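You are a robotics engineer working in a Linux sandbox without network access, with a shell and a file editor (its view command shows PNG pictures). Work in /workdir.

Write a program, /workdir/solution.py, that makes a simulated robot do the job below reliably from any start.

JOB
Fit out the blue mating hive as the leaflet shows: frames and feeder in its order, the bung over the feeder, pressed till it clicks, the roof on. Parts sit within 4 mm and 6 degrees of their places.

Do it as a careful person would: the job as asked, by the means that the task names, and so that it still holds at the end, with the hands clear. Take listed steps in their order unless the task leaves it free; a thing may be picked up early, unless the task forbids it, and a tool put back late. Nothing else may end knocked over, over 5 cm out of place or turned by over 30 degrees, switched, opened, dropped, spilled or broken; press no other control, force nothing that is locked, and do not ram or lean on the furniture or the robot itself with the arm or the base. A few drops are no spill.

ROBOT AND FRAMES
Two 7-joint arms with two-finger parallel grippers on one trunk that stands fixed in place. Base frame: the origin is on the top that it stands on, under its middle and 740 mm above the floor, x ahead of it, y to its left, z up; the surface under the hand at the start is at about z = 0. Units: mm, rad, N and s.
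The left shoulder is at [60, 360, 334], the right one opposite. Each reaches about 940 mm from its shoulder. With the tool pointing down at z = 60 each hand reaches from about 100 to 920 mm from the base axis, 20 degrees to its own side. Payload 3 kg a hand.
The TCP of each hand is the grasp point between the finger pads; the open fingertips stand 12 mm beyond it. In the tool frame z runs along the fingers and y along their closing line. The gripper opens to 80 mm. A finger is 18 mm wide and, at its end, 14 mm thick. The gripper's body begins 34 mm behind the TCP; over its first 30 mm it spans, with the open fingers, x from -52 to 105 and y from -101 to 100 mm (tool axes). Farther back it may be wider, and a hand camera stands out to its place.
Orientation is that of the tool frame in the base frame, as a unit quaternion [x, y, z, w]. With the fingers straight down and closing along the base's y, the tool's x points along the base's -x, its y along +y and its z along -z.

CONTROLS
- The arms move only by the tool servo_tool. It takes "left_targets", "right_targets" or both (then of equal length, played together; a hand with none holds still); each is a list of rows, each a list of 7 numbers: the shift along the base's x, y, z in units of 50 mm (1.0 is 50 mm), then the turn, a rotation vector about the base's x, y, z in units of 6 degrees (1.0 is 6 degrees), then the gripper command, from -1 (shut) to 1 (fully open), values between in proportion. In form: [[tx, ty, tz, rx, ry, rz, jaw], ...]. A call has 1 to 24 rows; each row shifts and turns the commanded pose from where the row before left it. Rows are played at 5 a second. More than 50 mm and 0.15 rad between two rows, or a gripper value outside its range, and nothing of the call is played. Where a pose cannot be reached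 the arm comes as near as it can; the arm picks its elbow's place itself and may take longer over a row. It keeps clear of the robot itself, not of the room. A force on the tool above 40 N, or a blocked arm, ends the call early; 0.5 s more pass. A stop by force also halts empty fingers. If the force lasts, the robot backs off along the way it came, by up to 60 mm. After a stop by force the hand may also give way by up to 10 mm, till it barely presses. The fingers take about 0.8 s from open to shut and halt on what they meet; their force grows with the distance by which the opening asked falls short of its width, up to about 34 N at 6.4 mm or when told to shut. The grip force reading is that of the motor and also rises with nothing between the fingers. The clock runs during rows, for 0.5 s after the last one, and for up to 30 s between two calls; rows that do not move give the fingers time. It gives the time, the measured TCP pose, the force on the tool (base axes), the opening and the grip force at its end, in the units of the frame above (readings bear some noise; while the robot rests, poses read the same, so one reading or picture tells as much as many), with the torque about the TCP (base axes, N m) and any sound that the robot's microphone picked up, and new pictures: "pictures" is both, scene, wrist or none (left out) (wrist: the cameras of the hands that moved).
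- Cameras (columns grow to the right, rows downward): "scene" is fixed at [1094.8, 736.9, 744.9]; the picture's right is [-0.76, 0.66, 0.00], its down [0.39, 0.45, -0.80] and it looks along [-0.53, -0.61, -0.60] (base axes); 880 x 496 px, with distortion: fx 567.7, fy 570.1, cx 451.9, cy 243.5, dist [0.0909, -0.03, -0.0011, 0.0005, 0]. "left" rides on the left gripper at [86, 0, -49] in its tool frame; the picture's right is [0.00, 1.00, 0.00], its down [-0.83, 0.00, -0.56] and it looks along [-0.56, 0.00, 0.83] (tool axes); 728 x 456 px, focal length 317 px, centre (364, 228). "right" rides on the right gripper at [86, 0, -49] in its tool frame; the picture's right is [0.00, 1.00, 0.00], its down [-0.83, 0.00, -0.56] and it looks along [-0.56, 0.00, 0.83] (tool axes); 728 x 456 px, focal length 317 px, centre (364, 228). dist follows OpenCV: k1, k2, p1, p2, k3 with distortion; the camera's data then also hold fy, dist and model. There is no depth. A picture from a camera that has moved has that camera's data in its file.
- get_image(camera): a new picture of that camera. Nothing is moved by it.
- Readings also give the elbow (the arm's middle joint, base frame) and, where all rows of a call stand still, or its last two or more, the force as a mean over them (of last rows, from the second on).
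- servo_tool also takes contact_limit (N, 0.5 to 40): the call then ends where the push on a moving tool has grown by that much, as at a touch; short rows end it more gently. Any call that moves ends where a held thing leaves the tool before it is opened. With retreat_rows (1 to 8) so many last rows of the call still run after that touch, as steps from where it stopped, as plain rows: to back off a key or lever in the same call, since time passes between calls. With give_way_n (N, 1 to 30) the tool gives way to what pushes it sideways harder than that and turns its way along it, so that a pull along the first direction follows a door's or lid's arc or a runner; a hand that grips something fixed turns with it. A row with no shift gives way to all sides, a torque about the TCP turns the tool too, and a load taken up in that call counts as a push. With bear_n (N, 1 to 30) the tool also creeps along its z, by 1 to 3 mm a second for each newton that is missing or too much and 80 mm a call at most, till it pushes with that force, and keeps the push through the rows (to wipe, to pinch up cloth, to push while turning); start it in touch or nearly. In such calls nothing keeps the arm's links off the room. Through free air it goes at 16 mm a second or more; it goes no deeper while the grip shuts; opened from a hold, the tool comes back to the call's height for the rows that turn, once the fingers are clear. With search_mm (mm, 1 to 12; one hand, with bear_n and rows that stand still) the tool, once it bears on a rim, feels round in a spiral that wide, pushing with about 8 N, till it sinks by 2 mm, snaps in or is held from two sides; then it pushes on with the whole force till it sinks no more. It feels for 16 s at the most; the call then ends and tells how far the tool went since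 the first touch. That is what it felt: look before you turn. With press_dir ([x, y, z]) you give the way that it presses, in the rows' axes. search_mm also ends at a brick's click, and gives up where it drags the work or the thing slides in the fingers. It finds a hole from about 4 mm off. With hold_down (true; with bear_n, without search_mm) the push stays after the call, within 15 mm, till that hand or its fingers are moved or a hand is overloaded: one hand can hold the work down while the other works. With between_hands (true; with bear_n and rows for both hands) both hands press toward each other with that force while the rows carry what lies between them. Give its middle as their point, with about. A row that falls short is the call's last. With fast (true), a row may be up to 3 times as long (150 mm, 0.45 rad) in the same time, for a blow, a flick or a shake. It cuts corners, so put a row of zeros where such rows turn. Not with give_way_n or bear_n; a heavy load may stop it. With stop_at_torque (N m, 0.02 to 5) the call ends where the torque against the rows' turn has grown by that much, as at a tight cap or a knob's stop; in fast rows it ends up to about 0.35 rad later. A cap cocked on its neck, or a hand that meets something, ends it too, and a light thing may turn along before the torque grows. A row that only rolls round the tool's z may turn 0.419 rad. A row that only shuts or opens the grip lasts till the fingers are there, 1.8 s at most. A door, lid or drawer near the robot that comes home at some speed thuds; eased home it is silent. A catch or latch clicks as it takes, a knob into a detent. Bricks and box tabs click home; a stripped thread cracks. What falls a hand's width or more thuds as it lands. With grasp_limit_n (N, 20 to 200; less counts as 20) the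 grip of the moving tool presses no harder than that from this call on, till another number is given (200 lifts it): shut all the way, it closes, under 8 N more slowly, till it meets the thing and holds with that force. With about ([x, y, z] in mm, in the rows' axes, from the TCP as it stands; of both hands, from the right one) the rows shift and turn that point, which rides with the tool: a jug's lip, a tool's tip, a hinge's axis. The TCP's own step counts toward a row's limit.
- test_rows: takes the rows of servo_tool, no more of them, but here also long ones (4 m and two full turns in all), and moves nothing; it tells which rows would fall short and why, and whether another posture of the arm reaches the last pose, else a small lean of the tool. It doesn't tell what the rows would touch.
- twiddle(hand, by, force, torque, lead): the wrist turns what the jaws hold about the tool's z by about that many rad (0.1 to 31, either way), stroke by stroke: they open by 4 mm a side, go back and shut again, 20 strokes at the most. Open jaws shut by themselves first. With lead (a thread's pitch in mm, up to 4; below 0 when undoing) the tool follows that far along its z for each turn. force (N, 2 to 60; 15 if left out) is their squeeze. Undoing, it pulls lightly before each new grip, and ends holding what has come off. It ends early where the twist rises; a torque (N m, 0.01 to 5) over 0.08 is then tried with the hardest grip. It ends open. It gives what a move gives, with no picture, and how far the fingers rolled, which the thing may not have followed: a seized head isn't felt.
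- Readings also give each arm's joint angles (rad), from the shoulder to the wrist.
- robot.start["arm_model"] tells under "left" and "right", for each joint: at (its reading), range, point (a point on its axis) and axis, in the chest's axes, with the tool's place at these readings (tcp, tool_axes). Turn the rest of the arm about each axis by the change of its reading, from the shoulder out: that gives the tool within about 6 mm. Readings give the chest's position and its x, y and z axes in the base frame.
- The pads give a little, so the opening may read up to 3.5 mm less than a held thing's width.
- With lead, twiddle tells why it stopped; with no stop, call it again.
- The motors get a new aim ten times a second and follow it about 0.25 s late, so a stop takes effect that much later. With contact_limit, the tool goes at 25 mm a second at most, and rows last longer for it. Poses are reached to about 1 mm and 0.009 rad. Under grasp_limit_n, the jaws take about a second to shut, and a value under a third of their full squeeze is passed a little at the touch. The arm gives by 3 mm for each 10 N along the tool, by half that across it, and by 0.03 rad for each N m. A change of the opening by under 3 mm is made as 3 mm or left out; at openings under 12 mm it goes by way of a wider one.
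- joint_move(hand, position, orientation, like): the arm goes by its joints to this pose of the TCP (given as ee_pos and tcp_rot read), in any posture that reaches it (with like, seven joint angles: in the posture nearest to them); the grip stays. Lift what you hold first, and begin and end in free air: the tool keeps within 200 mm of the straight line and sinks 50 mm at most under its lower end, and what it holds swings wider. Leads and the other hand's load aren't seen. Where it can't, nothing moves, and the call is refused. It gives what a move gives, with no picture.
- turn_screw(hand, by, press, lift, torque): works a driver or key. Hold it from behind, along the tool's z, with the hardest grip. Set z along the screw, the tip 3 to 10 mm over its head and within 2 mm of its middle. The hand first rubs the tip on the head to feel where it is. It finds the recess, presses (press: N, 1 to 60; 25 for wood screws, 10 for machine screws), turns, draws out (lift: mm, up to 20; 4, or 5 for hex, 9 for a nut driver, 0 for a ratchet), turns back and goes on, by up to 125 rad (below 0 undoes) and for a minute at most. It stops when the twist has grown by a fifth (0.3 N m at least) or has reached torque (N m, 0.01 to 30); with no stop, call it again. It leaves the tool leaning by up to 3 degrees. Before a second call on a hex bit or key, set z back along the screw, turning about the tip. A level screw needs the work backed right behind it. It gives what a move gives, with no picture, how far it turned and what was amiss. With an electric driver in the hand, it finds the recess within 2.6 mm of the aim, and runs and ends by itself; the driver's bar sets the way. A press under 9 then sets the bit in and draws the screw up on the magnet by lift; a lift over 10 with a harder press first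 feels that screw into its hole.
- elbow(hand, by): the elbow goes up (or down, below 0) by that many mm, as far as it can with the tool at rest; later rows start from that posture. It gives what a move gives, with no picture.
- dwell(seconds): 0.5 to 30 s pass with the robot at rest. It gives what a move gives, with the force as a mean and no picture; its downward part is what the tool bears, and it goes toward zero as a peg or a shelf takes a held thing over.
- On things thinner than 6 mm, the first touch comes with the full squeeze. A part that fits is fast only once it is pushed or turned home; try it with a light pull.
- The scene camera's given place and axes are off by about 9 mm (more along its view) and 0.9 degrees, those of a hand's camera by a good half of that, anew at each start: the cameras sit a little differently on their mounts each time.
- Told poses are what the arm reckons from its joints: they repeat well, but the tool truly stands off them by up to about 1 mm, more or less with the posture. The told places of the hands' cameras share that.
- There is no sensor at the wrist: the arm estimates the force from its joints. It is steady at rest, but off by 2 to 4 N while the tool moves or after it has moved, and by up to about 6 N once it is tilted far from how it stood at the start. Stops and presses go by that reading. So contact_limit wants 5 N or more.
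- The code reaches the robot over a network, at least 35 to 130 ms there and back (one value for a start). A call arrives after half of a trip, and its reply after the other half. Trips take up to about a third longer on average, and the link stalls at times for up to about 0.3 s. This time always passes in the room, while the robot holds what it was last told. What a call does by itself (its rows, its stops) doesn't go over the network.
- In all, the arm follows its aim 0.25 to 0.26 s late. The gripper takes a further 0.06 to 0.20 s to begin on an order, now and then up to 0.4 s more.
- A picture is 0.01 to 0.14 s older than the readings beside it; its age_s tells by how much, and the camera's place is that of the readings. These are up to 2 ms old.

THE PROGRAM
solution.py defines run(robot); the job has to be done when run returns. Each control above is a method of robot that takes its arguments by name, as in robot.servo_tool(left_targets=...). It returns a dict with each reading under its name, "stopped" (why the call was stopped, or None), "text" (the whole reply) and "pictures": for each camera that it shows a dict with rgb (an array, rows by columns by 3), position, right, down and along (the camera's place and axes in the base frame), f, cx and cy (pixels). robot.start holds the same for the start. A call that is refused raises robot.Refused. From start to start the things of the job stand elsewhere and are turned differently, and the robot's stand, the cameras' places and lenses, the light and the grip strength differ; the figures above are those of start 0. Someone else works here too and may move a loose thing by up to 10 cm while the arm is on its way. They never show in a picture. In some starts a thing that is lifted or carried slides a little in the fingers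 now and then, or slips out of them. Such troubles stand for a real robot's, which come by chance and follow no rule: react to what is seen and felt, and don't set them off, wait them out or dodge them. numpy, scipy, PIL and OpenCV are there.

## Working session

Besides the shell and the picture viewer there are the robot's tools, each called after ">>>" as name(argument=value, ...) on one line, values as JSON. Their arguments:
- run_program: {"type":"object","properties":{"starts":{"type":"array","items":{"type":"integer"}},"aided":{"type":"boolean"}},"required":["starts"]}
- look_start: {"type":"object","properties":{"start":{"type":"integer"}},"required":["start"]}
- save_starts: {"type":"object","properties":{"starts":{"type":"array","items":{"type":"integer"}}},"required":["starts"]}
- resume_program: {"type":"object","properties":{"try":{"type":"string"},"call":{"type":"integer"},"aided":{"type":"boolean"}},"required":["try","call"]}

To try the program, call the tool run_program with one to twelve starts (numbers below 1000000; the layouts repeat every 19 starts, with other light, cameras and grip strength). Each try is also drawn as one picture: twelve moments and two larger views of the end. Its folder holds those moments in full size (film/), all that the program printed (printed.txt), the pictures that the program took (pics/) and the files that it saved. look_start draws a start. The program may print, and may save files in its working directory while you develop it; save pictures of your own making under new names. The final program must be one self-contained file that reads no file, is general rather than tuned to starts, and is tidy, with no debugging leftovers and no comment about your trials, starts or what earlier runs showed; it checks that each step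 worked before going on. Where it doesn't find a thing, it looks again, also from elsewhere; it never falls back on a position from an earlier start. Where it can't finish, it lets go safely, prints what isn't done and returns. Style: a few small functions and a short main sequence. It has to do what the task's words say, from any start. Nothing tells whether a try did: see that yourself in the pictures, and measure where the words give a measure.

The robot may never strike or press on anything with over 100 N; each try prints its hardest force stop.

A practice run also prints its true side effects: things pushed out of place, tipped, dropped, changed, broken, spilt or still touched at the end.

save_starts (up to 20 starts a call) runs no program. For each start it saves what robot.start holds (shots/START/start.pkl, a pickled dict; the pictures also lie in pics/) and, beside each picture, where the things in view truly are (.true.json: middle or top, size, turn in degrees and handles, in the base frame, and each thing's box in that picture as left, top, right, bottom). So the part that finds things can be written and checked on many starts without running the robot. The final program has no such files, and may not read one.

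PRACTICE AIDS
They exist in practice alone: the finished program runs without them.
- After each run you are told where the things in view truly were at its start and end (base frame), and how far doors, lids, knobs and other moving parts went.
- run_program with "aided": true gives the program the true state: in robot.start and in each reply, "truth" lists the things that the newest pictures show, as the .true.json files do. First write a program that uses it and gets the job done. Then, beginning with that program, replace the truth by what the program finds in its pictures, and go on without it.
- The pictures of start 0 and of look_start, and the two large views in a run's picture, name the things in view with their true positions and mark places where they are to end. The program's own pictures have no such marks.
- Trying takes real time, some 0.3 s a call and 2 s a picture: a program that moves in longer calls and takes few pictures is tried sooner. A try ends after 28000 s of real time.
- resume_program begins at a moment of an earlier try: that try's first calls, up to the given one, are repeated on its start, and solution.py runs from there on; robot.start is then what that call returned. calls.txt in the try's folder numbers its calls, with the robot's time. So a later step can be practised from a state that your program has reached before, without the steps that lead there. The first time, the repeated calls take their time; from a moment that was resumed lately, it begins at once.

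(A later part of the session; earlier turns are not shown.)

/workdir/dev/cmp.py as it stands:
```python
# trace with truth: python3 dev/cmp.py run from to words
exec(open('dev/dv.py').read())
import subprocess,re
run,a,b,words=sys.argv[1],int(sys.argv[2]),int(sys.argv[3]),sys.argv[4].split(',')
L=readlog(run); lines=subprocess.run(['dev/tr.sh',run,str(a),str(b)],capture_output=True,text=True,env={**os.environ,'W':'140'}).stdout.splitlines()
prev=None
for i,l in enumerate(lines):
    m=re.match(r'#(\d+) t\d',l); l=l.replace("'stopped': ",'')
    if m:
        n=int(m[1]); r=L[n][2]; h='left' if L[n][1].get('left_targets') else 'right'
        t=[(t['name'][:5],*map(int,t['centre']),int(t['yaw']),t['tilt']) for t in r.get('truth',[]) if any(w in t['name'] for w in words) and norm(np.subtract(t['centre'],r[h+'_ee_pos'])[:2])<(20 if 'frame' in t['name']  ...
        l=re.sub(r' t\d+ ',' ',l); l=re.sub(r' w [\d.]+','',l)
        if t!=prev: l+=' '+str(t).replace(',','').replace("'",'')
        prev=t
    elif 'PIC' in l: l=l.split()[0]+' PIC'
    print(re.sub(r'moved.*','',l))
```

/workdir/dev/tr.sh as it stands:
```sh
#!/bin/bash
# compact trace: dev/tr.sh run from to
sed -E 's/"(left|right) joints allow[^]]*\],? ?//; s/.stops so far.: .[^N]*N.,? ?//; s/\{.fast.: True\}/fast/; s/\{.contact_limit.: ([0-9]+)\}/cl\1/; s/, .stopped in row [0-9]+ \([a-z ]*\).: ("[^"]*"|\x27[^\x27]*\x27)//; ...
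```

```bash
cd /workdir; python3 dev/cmp.py 015_start57 20 97 slide,entrance | cut -c1-190; python3 v/t40.py 015 | cut -c1-170 | grep -v -E "cork bung|start5[02] 2[6-9]|start60 2[2-9]"
```

```text
#20 survey>find>look_down>travel r13 fast [657.8 -306.5 271.1 0.3 29.9 0.1] F [0.7 -0.3 0.3]  []
#21 PIC
 put find queen cage [627.5 -196.2 10.8 4.3 -0.1 0.1] mark 0.85
 put find bung [489.5 -190.4 20.7 -0.2 0 0] mark 0.87
 put find roof [535.7 -436.7 11.1 104.5 0 0.1] mark 0.90
=== 0 floor slide from call 21
#22 make_ready>shift>take>travel r22 fast [536.5 -31.4 85.1 172.5 -15 -0.1] F [0.9 -0.3 0.6]  [(floor 612 -42 21 -97 0) (entra 620 115 20 1 0)]
#23 PIC
 put take floor slide [569.9 -36.9 10.3 -97.6 0 0.2] mark 0.73
#24 make_ready>shift>take>move r2 [534.9 -32.4 61.6 172.5 -14.7 0.2] F [2 -1.3 0.4] 
#25 make_ready>shift>take>feel r8 cl9 [535.2 -32.5 26.2 172.6 -14.5 -0.2] F [1.5 -0.4 0.8] 
#26 make_ready>shift>take>fingers r1 [535.1 -32.6 26.1 172.5 -14.5 -0.1] F [1.6 -0.3 0.7]  [(floor 612 -43 21 -97 0) (entra 620 115 20 1 0)]
#27 make_ready>shift>take r3 [535.1 -32.7 50.8 172.5 -14.6 -0.2] F [1.3 0.4 -1.5]  [(floor 611 -43 45 -98 0) (entra 620 115 20 1 0)]
#28 make_ready>shift>set_down>travel r18 [612.8 36.9 80.6 90 -15 -0.1] F [0.5 -0.5 0]  [(floor 613 -40 75 -180 1) (entra 620 115 20 1 0)]
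#29 make_ready>shift>set_down>feel r23 cl7 [612.5 36.6 26.3 89.9 -14.4 -0.1] F [0.6 -0.8 0.4]  [(floor 613 -40 21 -180 0) (entra 620 115 20 1 0)]
#30 make_ready>shift>set_down>let_go>release>fingers r1 [612.3 36.4 26 89.9 -14.4 -0.1] F [0.4 -1 0.3]  [(floor 613 -40 21 180 0) (entra 620 115 20 1 0)]
#31 make_ready>shift>set_down>let_go>move r4 [612.5 34.4 95.2 89.9 -14.4 -0.1] F [1.2 -0.6 -0.4] 
#32 take>use>park>travel r18 fast [319.8 -600.3 430.4 2.2 -0.3 0.2] F [1.7 -0.3 -0.1]  []
#33 take>travel l20 fast [611.8 36.9 87 -89.8 -20.4 0] F [0.2 -0.3 0.3]  [(floor 613 -40 21 180 0) (entra 620 115 20 1 0)]
#34 PIC
 put take floor slide [612.9 2.6 11.1 -180 0.2 -0.5] mark 0.89
#35 take>move l2 [613 37 63 -90.4 -19.4 0.2] F [0.6 -0.2 -0.5] 
#36 take>feel l7 cl9 [612.9 37.5 28.1 -90 -19.6 0.6] F [-0.4 -0.9 -0.9] 
#37 take>fingers l1 [612.9 37.5 28.2 -90 -19.7 0.5] F [-0.1 -1 -0.9]  [(floor 612 -40 21 -180 0) (entra 620 115 20 1 0)]
#38 take l3 [613.2 37.9 52.3 -90 -19.6 0.6] F [0.4 -0.9 -0.3] {'r3 the held thing left the tool'} [(floor 613 -38 21 -180 0) (entra 620 115 20 1 0)]
#39 refresh>look_down>travel l17 fast [423.9 -0.4 333.1 -0.1 29.9 0.1] F [2.1 -0.3 -0.2]  [(floor 613 -38 21 -180 0)]
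#40 PIC
 put refresh hive body [401.8 -3.6 0.1 90.6 0 0] mark 0.94
#41 find><genexpr>>look_down>travel l8 fast [561.5 6.5 288.4 0.2 14.9 0] F [0.8 1.1 -0.1]  [(floor 613 -38 21 -180 0) (entra 620 115 20 1 0)]
#42 PIC
 put find floor slide [615.6 5.1 9.4 -179.7 -0.1 0.2] mark 0.96
#43 take>travel l14 fast [615.7 38.9 86.6 -89.8 -20.1 -0.1] F [0.4 -0.6 0.5] 
#44 PIC
 put take floor slide [613.9 5.1 10.6 -179.9 0.2 -0.6] mark 0.90
#45 take>move l2 [613.1 40.5 62.5 -90 -19.6 0.4] F [1 -0.9 -0.2] 
#46 take>feel l7 cl9 [614 39.6 27 -89.9 -19.2 0] F [0.1 0.1 -0.7] 
#47 take>fingers l1 [614.6 39.5 26.9 -89.9 -19.2 0] F [0.1 0 -0.6]  [(floor 614 -38 21 -180 0) (entra 620 115 20 1 0)]
#48 take l3 [614.6 40 51.2 -89.9 -19 0] F [0.7 0.2 -1.5]  [(floor 614 -37 45 -180 0) (entra 620 115 20 1 0)]
#49 insert>insert>travel l24 [678.2 -2.4 47.1 -179 -19.9 0.5] F [1.1 0.3 0.8] {'r24 the held thing left the tool'} [(floor 600 -5 21 90 0) (entra 620 115 20 1 0)]
#50 refresh>look_down>travel l22 fast [422.9 -0.9 331.6 0 29.9 0.1] F [1.9 -0.7 -1.8]  [(floor 600 -5 21 90 0)]
#51 PIC
 put refresh hive body [401.7 -3.5 0 90.7 0 0] mark 0.99
#52 find><genexpr>>look_down>travel l8 fast [591.7 -0.3 289.2 -0.1 15.1 -0.1] F [0.7 0 -0.9]  [(floor 600 -5 21 90 0) (entra 620 115 20 1 0)]
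#53 PIC
 put find floor slide [642.5 -5 10.7 89.8 0.1 0] mark 0.85
#54 take>travel l21 fast [678 -4.9 87.9 179.9 -20 -0.1] F [2.1 -0.2 -0.5] 
#55 PIC
 put take floor slide [642.9 -4.5 10.9 89.8 0.1 -0.6] mark 0.90
#56 take>move l2 [677.5 -4.7 63.3 179.8 -19.2 0] F [1.8 0.4 0.2] 
#57 take>feel l8 cl9 [677.6 -4.7 27.4 179.8 -19.2 0] F [1.6 0.7 -0.6] 
#58 take>fingers l1 [677.8 -4.5 27.5 179.7 -19.6 0.4] F [1.4 0.2 -1.1] 
#59 take l3 [677.6 -4.6 51.9 179.9 -19.5 0.1] F [1.8 1.1 -2.5]  [(floor 599 -5 46 90 0) (entra 620 115 20 1 0)]
#60 insert>insert>travel l8 [676.8 -0.3 37.1 -179.4 -20.3 0.4] F [0.4 0 -1]  [(floor 599 -2 32 91 1) (entra 620 115 20 1 0)]
#61 PIC
 line_up white 110/125 [641.7 -0.8 20.8 90.7 0.3 0.6] 
 line_up blue 69/79 [401.4 -4.7 0.1 90.7 0 0] 
 rel [1 -240.3 20.7 0 0.3 0.6]
#62 insert>insert>move l3 [654 -1.7 38.4 -179.3 -19.9 -0.1] F [1.2 -0.9 -1.6]  [(floor 576 -3 32 91 0) (entra 620 115 20 1 0)]
#63 PIC
 line_up white 108/128 [619 -2 21.7 90.6 -0.1 0.2] 
 line_up blue 75/84 [401.6 -4.3 0.2 90.8 0 0] 
 rel [-0.8 -217.4 21.5 -0.2 -0.1 0.2]
#64 insert>insert>enter_straight>move l2 [650.3 -0.8 38.9 -179.4 -19.7 -0.1] F [1.9 -1.2 -1.7]  [(floor 572 -2 32 91 0) (entra 620 115 20 1 0)]
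#65 insert>insert>enter_straight>feel l8 cl8 [636.8 -0.9 37.5 -179 -19.6 -0.2] F [1.2 -0.2 -1.4]  [(floor 559 -3 31 91 0) (entra 620 115 20 1 0)]
#66 insert>insert>enter_straight>feel l24 cl9 [542.7 -2.9 37.8 -179 -19.5 -0.2] F [1.8 0 -1.1]  [(floor 464 -4 32 90 0) (entra 620 115 20 1 0)]
#67 insert>insert>enter_straight>feel l4 cl9 [527.2 -2.8 37.3 -179.1 -19.6 0.2] F [1 1 -0.8]  [(floor 449 -4 31 91 0) (entra 620 115 20 1 0)]
#68 push_home>release>fingers l1 [527.2 -3.2 37.4 -179 -19.6 0.2] F [1 0 0.3]  [(floor 450 -4 31 90 0) (entra 620 115 20 1 0)]
#69 push_home>move l3 [558 -2.3 39 -179 -19.6 0.2] F [1.1 -0.9 -0.3] 
#70 push_home>fingers l1 [558.3 -2 39.1 -179.2 -19.8 0] F [0.9 0.1 -0.2] 
#71 push_home>feel l11 cl12 [538.5 -1.8 40.2 -179.1 -20 0.1] F [5.2 -0.5 0.1]  [(floor 437 -4 31 90 0) (entra 620 115 20 1 0)]
#72 push_home>move l2 [546 -2.4 39.4 -179.2 -20.3 0] F [1.1 -1.2 -0.3] 
#73 push_home>move l4 [546.4 -2.3 99.3 -179.2 -20 0.1] F [1.4 -1 -1.6] 
#74 PIC
 seated white 67/69 [479.8 -2.9 20.5 90.7 -0.1 -0.5] 
 seated blue 277/295 [401.4 -3.5 0 90.6 0 0] 
 rel [-0.3 -78.4 20.5 0 -0.1 -0.5]
 seated white 54/91 [488.7 -2.3 20.9 90.1 -0.3 -0.2] 
 seated blue 258/279 [401.5 -3.5 0.1 90.6 0 0] 
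 rel [0.3 -87.3 20.8 -0.5 -0.2 -0.2]
=== 1 entrance block from call 74
#75 take>use>park>travel l21 fast [319.8 600.5 429.3 -2.4 -0.2 -0.1] F [0.7 -1 -0.4]  []
#76 take>travel r20 fast [620.9 100.5 87.3 91.1 -27.9 -0.4] F [1.1 -1.3 0.5]  [(entra 571 106 20 1 0)]
#77 PIC
#78 take>find><genexpr>>look_down>use>park>travel r20 fast [319.8 -599.7 429.7 2.7 -0.2 0.3] F [0.1 0.1 -0.5]  []
#79 take>find><genexpr>>look_down>travel l15 fast [645.1 123.9 292 0 30.2 0.1] F [1.9 -0.4 -0.4]  [(entra 571 106 20 1 0)]
#80 PIC
 put find entrance block [570.8 113.1 10.4 1.2 0.2 0.2] mark 0.89
#81 refresh>look_down>travel l10 fast [423.4 -0.9 333 -0.1 30.2 0] F [1.7 -1 -0.6]  [(floor 437 -4 31 90 0) (entra 571 106 20 1 0)]
#82 PIC
 put refresh hive body [402 -3.9 0 90.5 0 0] mark 0.99
#83 find><genexpr>>look_down>travel l9 fast [595.5 116.1 292.6 0.2 30 0.3] F [1.4 0.2 -0.1] 
#84 PIC
 put find entrance block [570.9 112.6 10.8 1.2 0 0.3] mark 0.90
#85 refresh>look_down>travel l9 fast [423.7 -0.9 333.1 0.1 29.8 -0.1] F [2.8 -0.2 -0.9] 
#86 PIC
 put refresh hive body [401.9 -3.4 0 90.5 0 0] mark 0.98
#87 find><genexpr>>look_down>travel l9 fast [595.7 115.6 291.6 0.1 29.8 -0.1] F [1.4 -0.3 -0.4] 
#88 PIC
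 put find entrance block [571.2 112.8 10.8 1.4 -0.2 0.3] mark 0.89
#89 refresh>look_down>travel l9 fast [423.7 -1.4 333 -0.3 30.4 0] F [2.4 -0.2 0.1] 
#90 PIC
 put refresh hive body [401.8 -3.7 0 90.5 0 0] mark 0.99
#91 find><genexpr>>look_down>travel l9 fast [595.7 116.2 292.9 0.1 29.7 -0.1] F [1.6 -0.7 -0.7] 
#92 PIC
 put find entrance block [571.8 113.1 10.2 1.1 -0.2 0.2] mark 0.90
#93 refresh>look_down>travel l9 fast [423.7 -0.7 332.2 0.1 30.3 -0.1] F [2.4 -0.7 -0.5] 
#94 PIC
 put refresh hive body [402 -3.6 0 90.6 0 0] mark 0.99
#95 find><genexpr>>look_down>travel l9 fast [596.3 116.1 292.5 0 30.3 0] F [1.3 0 -0.5] 
#96 PIC
 put find entrance block [570.7 113 10.3 1.4 -0.2 0.2] mark 0.88
#97 park>travel l15 fast [320.1 599.4 430.6 -2.5 -0.3 0.1] F [1 -1.7 0]  []
015_start51 103 (grip 101) brown comb frame moved [-1. -0.  6.] tilt 0 -> 1 w 17.3 [380.0, 188.0, 221.0] rows 19 None
015_start51 148 (grip 146) yellow wax frame moved [-0.  0.  3.] tilt 0 -> 0 w 17.0 [379.0, 297.0, 224.0] rows 15 None
015_start51 172 (grip 170) frame feeder moved [-1. -0.  4.] tilt 0 -> 1 w 17.0 [378.0, 332.0, 223.0] rows 15 None
015_start52 122 (grip 120) brown comb frame moved [ 0. -4.  2.] tilt 8 -> 4 w 17.5 [387.0, 221.0, 226.0] rows 13 None
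015_start52 158 (grip 150) yellow wax frame moved [ 3. -0. -1.] tilt 2 -> 0 w 17.3 [384.0, 291.0, 103.0] rows 3 None
015_start53 113 (grip 111) yellow wax frame moved [-0.  1.  6.] tilt 0 -> 0 w 16.8 [380.0, 178.0, 219.0] rows 19 None
015_start54 101 (grip 95) yellow wax frame moved [ 1. -0.  5.] tilt 0 -> 1 w 16.9 [392.0, -102.0, 118.0] rows 2 None
015_start55 157 (grip 155) yellow wax frame moved [ 1. -0.  7.] tilt 0 -> 1 w 16.8 [381.0, 32.0, 219.0] rows 18 None
015_start55 207 (grip 205) queen cage moved [ 0. -1.  5.] tilt 0 -> 0 w 12.0 [385.0, -56.0, 227.0] rows 18 None
015_start56 183 (grip 181) frame feeder moved [1. 0. 7.] tilt 0 -> 0 w 17.1 [383.0, 367.0, 220.0] rows 13 None
015_start56 219 (grip 217) queen cage moved [ 1. -1.  6.] tilt 0 -> 1 w 12.1 [386.0, 240.0, 229.0] rows 16 None
015_start57 38 (grip 37) floor slide moved [10.  0. 22.] tilt 0 -> 0 w 0.0 [613.0, -38.0, 21.0] rows 3 stopped in row 3 (left hand): the held t
015_start57 48 (grip 47) entrance block moved [ 8.  0. 23.] tilt 0 -> 0 w 12.1 [620.0, 115.0, 20.0] rows 3 None
015_start57 49 (grip 47) entrance block moved [-125. -124.   39.] tilt 0 -> 0 w 0.0 [620.0, 115.0, 20.0] rows 24 stopped in row 24 (left hand): the held 
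015_start59 123 (grip 122) brown comb frame moved [-0.  4.  1.] tilt 4 -> 3 w 17.5 [397.0, 130.0, 92.0] rows 4 None
015_start61 108 (grip 107) brown comb frame moved [ 1. -4.  1.] tilt 2 -> 5 w 17.5 [392.0, 425.0, 91.0] rows 5 None
015_start61 130 (grip 123) yellow wax frame moved [-0. -4.  0.] tilt 10 -> 4 w 17.5 [372.0, 257.0, 104.0] rows 11 None
```

```bash
cd /workdir; for s in 50 51 58 61; do W=200 dev/tr.sh 015_start$s | grep -E -B3 "take>feel.*stopped" | cut -c1-150; done; W=200 dev/tr.sh 015_start50 | grep -B3 -A5 "take>let_go" | head -20;  for s in 51 53 54 55 56 58 59 61; do W=250 dev/tr.sh 015_start$s | grep -E "stopped|===" | grep -v push_home | cut -c1-180 | sed "s/^/$s /" | awk '/===/{p=$3; next}{print p, $0}'; done
```

```text
#165 take PIC left
 put take yellow frame [393.8 249.1 152.9 89.5 0 0] mark 0.89
#166 t280 take>move l2 [394.1 249.6 186.4 179.5 0 0.3] F [0.3 -1.2 1.5] w 27.3 
#167 t282 take>feel l7 cl9 [394 248.8 161.8 179.5 0 0.3] F [-1.1 -0.8 2.7] w 27.3 {'stopped': 'r7 the force on the tool passed its limit at 40 N (the 
--
#190 take PIC left
 put take yellow frame [393.8 285.5 153.1 89.4 0 0] mark 0.88
#191 t321 take>move l2 [393.3 285.4 186.9 179.4 0 -0.2] F [-1 -0.6 2.1] w 27 
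#192 t323 take>feel l8 cl9 [394.9 284.4 162 179.3 0.1 -0.1] F [-1.4 -1.6 1.7] w 27 {'stopped': "r8 TOUCH"}
#158 take PIC left
 put take yellow frame [376 295.6 152.4 89.8 0 0.1] mark 0.90
#159 t276 take>move l2 [376.2 295.4 186.7 179.8 0.2 0.1] F [-0.5 -1.1 2.1] w 27.2 
#160 t278 take>feel l8 cl9 [376.2 295.6 161.8 179.8 0.1 0.2] F [0.5 -0.8 -0.1] w 27.2 {'stopped': "r7 TOUCH"}
#147 take PIC left
 put take yellow frame [379.6 207.8 153.2 92.3 0 0.1] mark 0.87
#148 t263 take>move l2 [379.4 207.6 186.7 -177.9 -0.3 -0.1] F [-1.7 0.4 1.3] w 27 
#149 t265 take>feel l8 cl9 [379.6 207.5 161.8 -177.6 -0.1 0.5] F [-1.6 1.6 0.3] w 27 {'stopped': "r8 TOUCH"}
--
#171 take PIC left
 put take yellow frame [378.7 243.2 153.5 92.4 0.1 0.2] mark 0.88
#172 t304 take>move l2 [378.9 243.2 186.6 -177.7 -0.5 0.1] F [-2.6 1 0] w 27.4 
#173 t306 take>feel l7 cl9 [378.5 243.2 161.6 -177.7 -0.5 0.1] F [-2.5 1.1 1.3] w 27.4 {'stopped': 'r7 the force on the tool passed its limit at 40 N 
#135 take PIC left
 put take yellow frame [371.6 253.6 152.3 88.9 0.1 -0.4] mark 0.94
#136 t229 take>move l2 [371.1 254.3 186.2 179 0.3 0] F [-1.1 0.6 -0.4] w 27.4 
#137 t231 take>feel l8 cl9 [372.1 253 161.9 179 0.3 0.1] F [-0.1 -0.4 0.6] w 27.4 {'stopped': "r7 TOUCH"}
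--
#159 take PIC left
 put take yellow frame [372.4 289.3 152.3 88.9 0.1 -0.1] mark 0.94
#160 t269 take>move l2 [371.9 289.1 185.8 178.9 0.1 -0.2] F [-0.8 0 0.4] w 27.4 
#161 t271 take>feel l7 cl9 [372.4 289.4 161.9 178.7 0.3 0.2] F [0.4 -0.1 0.8] w 27.4 {'stopped': "r7 TOUCH"}
#27 t58 clear_front>shift>take>move l2 [621.8 300.3 58.8 0 -0.2 -0.6] F [-2 -0.7 1.3] w 32.1 
#28 t60 clear_front>shift>take>feel l7 cl9 [621.4 300.3 25 -0.1 -0.2 0.3] F [-0.9 -1.3 1.7] w 32.1 
#29 t62 clear_front>shift>take>fingers l1 [621.4 300.4 25 0 -0.2 0.3] F [-0.9 -1.3 1.8] w 0 
#30 t62 clear_front>shift>take>let_go>release>fingers l1 [621.4 300.4 24.9 0 -0.2 0.3] F [-0.9 -1.2 1.7] w 32.1 
#31 t64 clear_front>shift>take>let_go>move l4 [621.5 300.5 94.9 -0.1 -0.2 0.3] F [-1 1.1 0.2] w 32.1 
#32 t68 refresh>look_down>travel l11 fast [413.9 232.2 330.7 -0.1 29.9 0.1] F [0.5 0.8 0.5] w 80.1 
#33 refresh>look_down PIC left
 put refresh hive body [395.4 231.4 0 89 0 0] mark 0.98
#34 t71 find><genexpr>>look_down>travel l10 fast [621.2 115.1 290.4 0 30.3 -0.3] F [-1.1 -0.3 2.3] w 80.1 
#35 find><genexpr>>look_down PIC left
0 51 #28 t67 clear_front>shift>set_down>feel l23 cl7 [504.5 523.9 32.4 0.3 0 -0.2] F [-0.8 -0.7 2.8] w 11.2 {'stopped': "r23 TOUCH"}
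6 51 #160 t278 take>feel l8 cl9 [376.2 295.6 161.8 179.8 0.1 0.2] F [0.5 -0.8 -0.1] w 27.2 {'stopped': "r7 TOUCH"}
7 51 #177 t308 insert>insert>enter_straight>feel l11 cl8 [378.4 332 157.9 -0.2 0.5 0.1] F [-0.8 -0.6 0.7] w 17 {'stopped': "r11 TOUCH"}
7 51 #178 t309 insert>insert>enter_straight>feel l4 cl9 [378.5 332.1 157.8 -0.2 0 0] F [-0.9 -0.9 0.8] w 17 {'stopped': "r4 TOUCH"}
7 51 #179 t311 insert>insert>enter_straight>feel l4 cl12 [378.5 332.2 157.8 0.3 0.1 0.1] F [-1.5 -1.3 0.3] w 17 {'stopped': "r4 TOUCH"}
7 51 #183 t316 insert>insert>enter_straight>feel l12 cl8 [377.3 332.5 157.8 0.2 0 0] F [-1.6 -4 1.7] w 17 {'stopped': "r12 TOUCH"}
7 51 #185 t319 insert>insert>enter_straight>feel l3 cl12 [377.3 332.2 157.7 0.2 0 -0.1] F [-0.3 -2.9 0.6] w 17 {'stopped': "r3 TOUCH"}
4 53 #149 t286 insert>insert>enter_straight>feel l2 cl9 [378 249 151.4 0.6 0.6 -0.1] F [1.3 0.3 -0.5] w 17.5 {'stopped': "r2 TOUCH"}
5 53 #166 t310 let_go>release>fingers l1 [379 284.8 150.4 0.3 0.3 0.1] F [0.6 -0.3 0.9] w 19.2 {'stopped': 'r1 the force on the tool passed its limit at 40 N (the readings are from afte
6 53 #180 t329 insert>insert>enter_straight>feel l12 cl8 [378.7 320.3 159.7 0.6 0.9 0.2] F [-0.1 1 -0.9] w 17.3 {'stopped': "r8 TOUCH"}
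7 53 #199 t355 insert>insert>enter_straight>feel l12 cl8 [378.1 357 160.8 0.3 -1.1 0] F [-1.3 1 -0.6] w 17.3 {'stopped': "r10 TOUCH"}
10 53 #251 t441 insert>insert>enter_straight>feel l2 cl9 [379 356.7 175.5 0.3 1 -0.1] F [1.2 1.3 -1] w 32.5 {'stopped': "r2 TOUCH"}
0 54 #36 t88 clear_front>shift>set_down>feel l23 cl7 [611.6 286.2 33.5 180 -0.1 0] F [-0.5 0.9 2.4] w 11.2 {'stopped': "r23 TOUCH"}
2 54 #102 t209 insert>insert>enter_straight>feel l12 cl8 [392.9 -102.4 155.2 -176.4 0.3 0.1] F [-1.9 0.8 1.4] w 16.9 {'stopped': "r11 TOUCH"}
7 54 #183 t338 insert>insert>enter_straight>feel l12 cl8 [380 76.6 162.2 3.6 -0.9 -0.1] F [0.5 -0.5 -0.3] w 17.1 {'stopped': "r8 TOUCH"}
7 54 #188 t345 insert>insert>enter_straight>feel l3 cl9 [378.5 76.5 152.8 3.7 -0.5 0] F [-0.2 0.8 2] w 17.1 {'stopped': "r3 TOUCH"}
10 54 #237 t435 insert>insert>enter_straight>feel l9 cl8 [380.3 77.2 176.3 -146.3 0.8 -0.1] F [0.9 0.1 0.1] w 32.4 {'stopped': "r9 TOUCH"}
10 54 #238 t436 insert>insert>enter_straight>feel l3 cl9 [380.9 77.3 175.9 -146.3 0.4 0.1] F [1.4 -0.3 0.9] w 32.4 {'stopped': "r3 TOUCH"}
0 55 #34 t80 clear_front>shift>set_down>feel l23 cl7 [606.5 315.8 32.4 0.2 -0.3 0.1] F [-1.3 0.5 0.9] w 11.2 {'stopped': "r23 TOUCH"}
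7 55 #177 t318 insert>insert>enter_straight>feel l12 cl8 [375.9 69 163.7 4.1 -0.3 0] F [-1.9 1.4 -0.6] w 17.1 {'stopped': "r8 TOUCH"}
9 55 #213 t379 insert>insert>enter_straight>feel r12 cl9 [383.2 -55.7 181.9 -176.3 1.7 -0.2] F [-0.8 0.4 0.2] w 12 {'stopped': "r12 TOUCH"}
10 55 #230 t413 insert>insert>enter_straight>feel l9 cl8 [376.8 70.5 175.8 -146.3 0.3 0] F [-2.8 2.2 1.8] w 32.5 {'stopped': "r9 TOUCH"}
10 55 #231 t415 insert>insert>enter_straight>feel l3 cl9 [376.4 70.4 175.8 -146.3 0.8 -0.2] F [-2.7 -0.2 2.7] w 32.5 {'stopped': "r3 TOUCH"}
10 55 #232 t416 insert>insert>enter_straight>feel l2 cl12 [376.4 70.5 175.7 -145.9 0.4 0.2] F [-1.6 2 0.6] w 32.5 {'stopped': "r2 TOUCH"}
7 56 #188 t339 insert>insert>enter_straight>feel l12 cl8 [383.9 365.6 170.1 0.3 1.4 0.3] F [-0.5 -0.1 -1.6] w 17.1 {'stopped': "r6 TOUCH"}
7 56 #192 t344 insert>insert>enter_straight>feel l12 cl8 [383.7 366.3 159.6 0.6 1.9 0.1] F [-1.1 -0.1 -0.7] w 17.1 {'stopped': "r12 TOUCH"}
7 56 #193 t346 insert>insert>enter_straight>feel l4 cl9 [383.5 366.5 159.6 0.6 2.1 0.1] F [-0.6 -0.7 -1] w 17.1 {'stopped': "r4 TOUCH"}
7 56 #194 t347 insert>insert>enter_straight>feel l4 cl12 [383.6 366.4 159.5 0.6 2.1 0.1] F [0.6 0.9 -0.6] w 17.1 {'stopped': "r4 TOUCH"}
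9 56 #226 t397 insert>insert>enter_straight>feel l1 cl12 [383.3 240.2 178.7 180 1 -0.1] F [-1.1 -0.4 -0.9] w 12.1 {'stopped': "r1 TOUCH"}
5 58 #137 t246 insert>insert>enter_straight>feel l12 cl8 [379.5 207.4 155.2 2.3 0.6 -0.1] F [-0.5 0.7 -0.1] w 17.1 {'stopped': "r10 TOUCH"}
5 58 #149 t265 take>feel l8 cl9 [379.6 207.5 161.8 -177.6 -0.1 0.5] F [-1.6 1.6 0.3] w 27 {'stopped': "r8 TOUCH"}
6 58 #173 t306 take>feel l7 cl9 [378.5 243.2 161.6 -177.7 -0.5 0.1] F [-2.5 1.1 1.3] w 27.4 {'stopped': 'r7 the force on the tool passed its limit at 40 N (the readings are from after t
7 58 #190 t336 insert>insert>enter_straight>feel l12 cl8 [378.4 279.7 163.3 2.3 -1 -0.1] F [-1.4 0.3 -1.6] w 17.5 {'stopped': "r7 TOUCH"}
7 58 #194 t340 insert>insert>enter_straight>feel l12 cl8 [378.5 279.9 163 2.4 -1.4 0.2] F [-2.4 0.2 -1.3] w 17.5 {'stopped': "r8 TOUCH"}
7 58 #198 t344 insert>insert>enter_straight>feel l11 cl8 [379.9 279.2 168.6 2.5 -1.7 0.2] F [-4.7 -1.2 1.2] w 17.5 {'stopped': "r4 TOUCH"}
7 58 #202 t350 insert>insert>enter_straight>feel l12 cl8 [377.8 279.3 154.4 2.5 -0.6 0.2] F [-1.6 -0.4 0.7] w 17.5 {'stopped': "r12 TOUCH"}
7 58 #203 t351 insert>insert>enter_straight>feel l3 cl9 [377.8 279.3 153.3 2.4 -0.9 0.2] F [-2.2 1.3 1.2] w 17.5 {'stopped': "r3 TOUCH"}
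10 58 #250 t427 insert>insert>enter_straight>feel l9 cl8 [376.6 279.1 175.2 -147.8 0.5 0] F [-1.7 0.5 1] w 32.7 {'stopped': "r9 TOUCH"}
9 59 #221 t377 insert>insert>enter_straight>feel r12 cl9 [405.5 -128.3 177.6 -179.2 0 0] F [-1 -0.9 1.2] w 12.2 {'stopped': "r12 TOUCH"}
10 59 #236 t404 insert>insert>enter_straight>feel r10 cl8 [402.4 -1.3 175.8 60.9 0.4 -0.3] F [-0.4 -0.4 2.5] w 32.5 {'stopped': "r10 TOUCH"}
0 61 #30 t69 clear_front>shift>set_down>feel l23 cl7 [570.3 494.1 34.9 -0.2 15.3 0] F [0.8 0.5 -0.4] w 11.4 {'stopped': "r23 TOUCH"}
5 61 #137 t231 take>feel l8 cl9 [372.1 253 161.9 179 0.3 0.1] F [-0.1 -0.4 0.6] w 27.4 {'stopped': "r7 TOUCH"}
6 61 #161 t271 take>feel l7 cl9 [372.4 289.4 161.9 178.7 0.3 0.2] F [0.4 -0.1 0.8] w 27.4 {'stopped': "r7 TOUCH"}
10 61 #225 t384 insert>insert>enter_straight>feel l10 cl8 [375.3 325.7 174.7 58.6 0.8 0.2] F [-0.5 -0.1 0.9] w 32.7 {'stopped': "r10 TOUCH"}
10 61 #226 t386 insert>insert>enter_straight>feel l2 cl9 [375.1 325.9 174.7 58.6 0.9 -0.3] F [-0.5 -0.4 2.5] w 32.7 {'stopped': "r2 TOUCH"}
```

```bash
cd /workdir; for s in 50 51 52 53 54 55 56 58 59 60 61; do W=200 dev/tr.sh 015_start$s | sed -n '/=== 2/,/=== 8/p' | awk -v s=$s '/===/{p=$2} /let_go>release>fingers/ && !/take/{split($0,a,"[][]"); split(a[2],b," "); z=b[3]; f=a[4]; w=$NF} /seated PIC/{n=0} /seated (yel|bro|gre)/{sup=$3} /^ rel/ && sup!=""{split($0,a,"[][]"); split(a[2],b," "); n++; o[n]=sprintf("%s z%.1f y%.1f p%.1f r%.1f",sup,b[3]-150,b[2],b[5],b[6]); sup=""; if(n==2) printf "%s %s tcp %s F[%s] | %s | %s\n",s,p,z,f,o[1],o[2]}'; done
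```

```text
50 2 tcp 151.2 F[-1.3 -1.2 2.9] | 97/100 z0.1 y-1.1 p0.0 r0.1 | 76/100 z5.8 y-0.2 p0.0 r-0.1
50 3 tcp 150.5 F[-1.3 -1.2 1.7] | 84/94 z0.8 y1.2 p0.0 r-0.4 | 60/100 z8.2 y0.3 p0.0 r-0.5
50 4 tcp 148.6 F[-1.1 -1.1 1.4] | 88/94 z0.8 y0.8 p0.0 r-0.4 | 63/100 z8.1 y0.4 p0.0 r-0.4
50 5 tcp 150.7 F[-0.2 -0.1 0.8] | 94/94 z1.8 y2.4 p-0.1 r-0.1 | 86/100 z4.9 y-0.6 p0.0 r-0.4
50 6 tcp 150.4 F[-0.5 0.5 0] | 94/94 z1.9 y2.8 p-0.1 r-0.1 | 84/97 z5.6 y-3.0 p0.0 r-0.6
50 7 tcp 152.9 F[-0.6 -1.4 0.3] | 90/94 z1.3 y1.6 p-0.1 r0.0 | 73/100 z7.4 y-0.6 p0.0 r-0.7
51 2 tcp 150.4 F[-0.5 -1.2 0.9] | 93/94 z0.8 y1.2 p0.0 r-0.3 | 74/97 z7.2 y-0.7 p0.0 r-0.7
51 3 tcp 155.8 F[-1.6 0.6 -0.4] | 87/94 z0.7 y1.1 p0.0 r-0.2 | 77/103 z7.3 y-1.0 p0.1 r-0.5
51 4 tcp 151.3 F[-1 0.1 0.8] | 92/100 z0.7 y-0.1 p0.0 r-0.2 | 77/100 z6.2 y0.2 p0.0 r-0.1
51 5 tcp 150.4 F[-2.4 -1.7 0.2] | 93/94 z1.6 y2.3 p0.0 r0.0 | 79/97 z6.1 y-2.9 p0.0 r-0.4
51 6 tcp 153 F[-1.3 -0.4 2.4] | 94/94 z1.8 y2.6 p0.0 r0.0 | 90/101 z6.4 y-1.6 p0.0 r-0.9
51 7 tcp 157.4 F[-1.3 -2.5 1.1] | 93/94 z1.2 y1.9 p-0.1 r0.1 | 90/100 z6.3 y-2.5 p-0.1 r-0.5
52 2 tcp 150.7 F[0.1 0 1.4] | 97/100 z-0.3 y-0.8 p0.0 r0.6 | 64/100 z8.3 y0.3 p0.0 r-0.5
52 3 tcp 150.9 F[1.6 -3.6 1.1] | 91/100 z0.2 y-0.7 p0.0 r0.0 | 61/100 z8.4 y0.3 p0.0 r-0.5
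52 4 tcp 151.1 F[0.8 -3.6 0.7] | 93/100 z0.3 y-0.7 p0.0 r0.1 | 71/100 z8.0 y0.3 p0.0 r-0.8
52 5 tcp 149.7 F[-0.3 -2.4 1.8] | 99/100 z0.1 y-2.0 p0.0 r0.8 | 69/100 z7.2 y-1.0 p0.1 r-0.8
52 6 tcp 148.4 F[0.8 -1.7 -0.3] | 93/94 z1.1 y1.2 p0.0 r-0.1 | 63/100 z7.7 y-0.8 p0.0 r-0.5
52 7 tcp 152.7 F[-0.4 -2.7 -0.4] | 99/100 z0.2 y-0.5 p0.0 r0.7 | 75/100 z6.9 y0.3 p0.0 r0.1
53 2 tcp 156.6 F[0.4 0.1 0] | 92/94 z1.1 y1.6 p0.0 r-0.1 | 74/100 z7.2 y-0.4 p-0.1 r-1.0
53 3 tcp 150.8 F[0 2.4 -0.6] | 86/94 z0.6 y0.2 p0.1 r-0.2 | 67/100 z7.8 y-0.1 p0.0 r-0.8
53 4 tcp 151.2 F[0.9 0.4 -0.3] | 87/94 z0.7 y0.3 p0.0 r-0.1 | 66/97 z7.4 y-0.9 p0.0 r-0.5
53 5 tcp 150.4 F[0.6 -0.3 0.9] | 93/94 z1.5 y1.6 p0.0 r0.0 | 63/100 z6.6 y-0.8 p0.0 r-0.4
53 6 tcp 149.9 F[0.6 -0.1 -0.8] | 94/94 z1.4 y2.2 p0.0 r0.1 | 84/97 z5.2 y-0.3 p-0.1 r-0.2
53 7 tcp 153.2 F[0.6 0.4 -1.1] | 93/94 z0.9 y1.3 p0.0 r0.1 | 81/95 z8.9 y0.4 p0.0 r-0.1
54 2 tcp 155.3 F[1 0.5 3.4] | 92/94 z1.3 y-1.3 p0.0 r0.1 | 63/100 z6.9 y0.9 p0.0 r0.9
54 3 tcp 149.2 F[1 1 2.2] | 88/94 z0.4 y1.4 p0.0 r-0.1 | 60/100 z6.8 y-1.9 p0.0 r-0.4
54 4 tcp 149.1 F[-0.1 0.2 1.5] | 88/94 z0.9 y-0.6 p0.0 r0.1 | 59/97 z7.6 y0.7 p0.0 r0.3
54 5 tcp 150.2 F[-1.1 -0.1 0.8] | 93/94 z1.4 y-1.9 p0.1 r0.0 | 66/96 z6.6 y0.7 p0.0 r1.1
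54 6 tcp 149.3 F[-1.1 1.4 0.9] | 93/94 z1.2 y1.4 p0.0 r-0.1 | 74/101 z6.3 y-2.4 p0.1 r-0.7
54 7 tcp 152.7 F[-0.8 0.6 0.5] | 91/94 z0.8 y1.1 p0.0 r0.0 | 83/97 z9.0 y0.4 p0.0 r-0.1
55 2 tcp 151.5 F[-0.9 1.5 1.5] | 90/94 z1.1 y1.8 p0.0 r-0.3 | 81/100 z5.9 y-0.1 p0.0 r-0.1
55 3 tcp 149.8 F[-1 -0.2 -0.1] | 84/94 z0.7 y1.7 p0.0 r-0.3 | 61/100 z7.8 y0.1 p0.0 r-0.7
55 4 tcp 148.2 F[-0.3 1.9 0.4] | 90/94 z1.3 y-2.1 p0.0 r0.0 | 59/100 z6.8 y-0.2 p0.0 r0.0
55 5 tcp 150.8 F[-2.4 0.3 -0.1] | 94/94 z1.8 y1.9 p0.0 r-0.1 | 83/100 z5.1 y-0.3 p0.0 r-0.6
55 6 tcp 157.7 F[-1.6 -0.2 1.9] | 94/94 z2.0 y2.2 p0.0 r-0.1 | 80/100 z6.9 y-0.7 p0.0 r-1.0
55 7 tcp 154 F[-2.8 1 2.1] | 94/94 z1.2 y2.0 p0.0 r0.1 | 72/100 z8.5 y0.2 p0.0 r-0.2
56 2 tcp 150.1 F[-0.5 -0.2 -0.9] | 100/100 z0.5 y-1.8 p0.1 r0.9 | 79/100 z6.9 y-0.9 p-0.1 r-0.7
56 3 tcp 149 F[-0.8 -0.2 -1.8] | 96/100 z0.6 y-0.8 p0.1 r0.4 | 73/100 z8.0 y0.1 p-0.1 r-0.7
56 4 tcp 156.1 F[-0.1 -0.9 -0.6] | 94/100 z0.7 y-0.2 p0.1 r0.4 | 64/100 z7.9 y-0.5 p0.0 r-0.4
56 5 tcp 149.1 F[-0.8 -0.1 -0.3] | 94/100 z2.0 y-1.5 p0.1 r0.0 | 87/100 z6.6 y-0.9 p-0.1 r-1.1
56 6 tcp 152.9 F[-1.1 -0.7 -0.1] | 100/100 z0.7 y-0.6 p0.1 r0.8 | 86/100 z5.6 y0.0 p0.0 r-0.1
56 7 tcp 159.4 F[1.3 0.3 -1.1] | 97/100 z0.6 y-0.5 p0.0 r0.7 | 80/100 z7.3 y-0.8 p-0.1 r-0.7
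58 2 tcp 149.9 F[-2.4 0.2 0.6] | 93/94 z0.7 y1.3 p0.0 r-0.4 | 69/96 z7.3 y-0.7 p0.0 r-0.8
58 3 tcp 149.3 F[-1.6 0.4 0.3] | 87/94 z0.7 y0.7 p0.0 r-0.4 | 67/100 z7.8 y0.4 p0.0 r-0.8
58 4 tcp 149.8 F[-1.6 1 -0.3] | 90/94 z0.7 y0.7 p0.0 r-0.5 | 74/96 z6.6 y-2.3 p0.0 r-0.3
58 5 tcp 150.3 F[-2.3 0.3 1.7] | 94/94 z1.9 y2.7 p0.0 r0.0 | 83/97 z5.4 y-0.4 p0.0 r-0.3
58 6 tcp 149.9 F[-2.4 0.4 0.7] | 94/94 z2.1 y2.2 p0.0 r0.0 | 85/96 z6.4 y-0.9 p0.0 r-1.1
58 7 tcp 153.2 F[-1.7 -0.4 0.9] | 91/94 z1.2 y1.7 p0.0 r0.0 | 88/100 z5.7 y-3.2 p-0.1 r-0.5
59 2 tcp 150.2 F[-0.9 1.2 2] | 94/94 z1.5 y-2.7 p0.0 r0.0 | 76/100 z5.7 y-0.3 p0.0 r0.1
59 2 tcp 148.2 F[0 1.4 0.3] | 94/94 z1.6 y-1.9 p0.0 r0.0 | 63/100 z7.2 y0.6 p0.0 r0.7
59 3 tcp 150.2 F[-1.4 1.1 0.2] | 89/94 z0.7 y-1.2 p-0.1 r0.3 | 56/100 z7.8 y-0.2 p0.0 r0.7
59 4 tcp 150.7 F[-1.4 1.1 -0.3] | 90/94 z0.9 y2.1 p0.0 r-0.1 | 73/100 z5.8 y0.1 p0.0 r0.1
59 5 tcp 151.1 F[1.4 1.5 0.5] | 94/94 z1.9 y-1.8 p-0.1 r-0.1 | 72/100 z6.9 y0.7 p0.0 r0.8
59 6 tcp 149.9 F[0.2 2 -0.2] | 93/94 z1.9 y-2.0 p0.0 r-0.2 | 65/100 z7.0 y0.7 p0.0 r0.8
59 7 tcp 152.9 F[1.7 1.3 0.8] | 93/94 z1.4 y-1.1 p0.0 r0.0 | 68/100 z6.0 y-0.1 p0.0 r0.0
60 2 tcp 149.2 F[0.1 -0.3 -0.1] | 99/100 z-0.1 y-0.7 p0.0 r0.1 | 72/100 z6.0 y0.1 p0.0 r0.0
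60 3 tcp 149.5 F[-0.6 -1.9 -1.3] | 95/100 z-0.2 y-0.6 p0.0 r-0.1 | 63/100 z8.2 y0.4 p0.0 r-0.6
60 4 tcp 149.8 F[1.4 -0.3 -0.8] | 90/100 z0.5 y0.7 p0.0 r-0.5 | 60/100 z7.7 y-0.1 p-0.1 r0.6
60 5 tcp 149.5 F[0.7 0.1 0.4] | 98/100 z0.8 y-0.1 p-0.1 r0.4 | 85/100 z5.7 y-0.1 p0.0 r-0.2
60 6 tcp 150.9 F[2.4 0.2 -1.9] | 92/94 z1.6 y1.3 p0.0 r-0.1 | 74/100 z7.4 y-0.8 p0.1 r-0.6
60 7 tcp 153.5 F[0.9 0.8 -0.8] | 99/100 z0.3 y-0.7 p-0.1 r0.7 | 69/100 z8.3 y0.2 p0.0 r-0.5
61 2 tcp 150.4 F[-0.1 0.3 0.1] | 94/94 z1.0 y1.7 p0.0 r-0.3 | 67/100 z6.8 y-0.2 p0.0 r-0.5
61 3 tcp 150 F[-0.7 0.8 0.4] | 94/100 z0.2 y-0.6 p0.0 r0.2 | 65/100 z7.9 y0.3 p0.0 r-0.8
61 4 tcp 155.8 F[-0.2 0.4 -0.3] | 91/100 z0.2 y-0.8 p0.0 r0.2 | 60/100 z7.9 y0.1 p0.0 r-0.7
61 5 tcp 151 F[0 -0.1 -0.4] | 94/94 z2.0 y2.8 p0.0 r0.0 | 97/100 z5.0 y0.0 p0.0 r-0.8
61 6 tcp 150.4 F[-1 -0.3 0.9] | 94/94 z1.9 y2.6 p0.0 r-0.1 | 86/100 z5.4 y-2.7 p0.0 r-1.0
61 7 tcp 152.5 F[0.1 0.3 1.1] | 97/100 z0.6 y-0.7 p0.0 r0.5 | 67/100 z8.4 y0.2 p0.0 r-0.3
```

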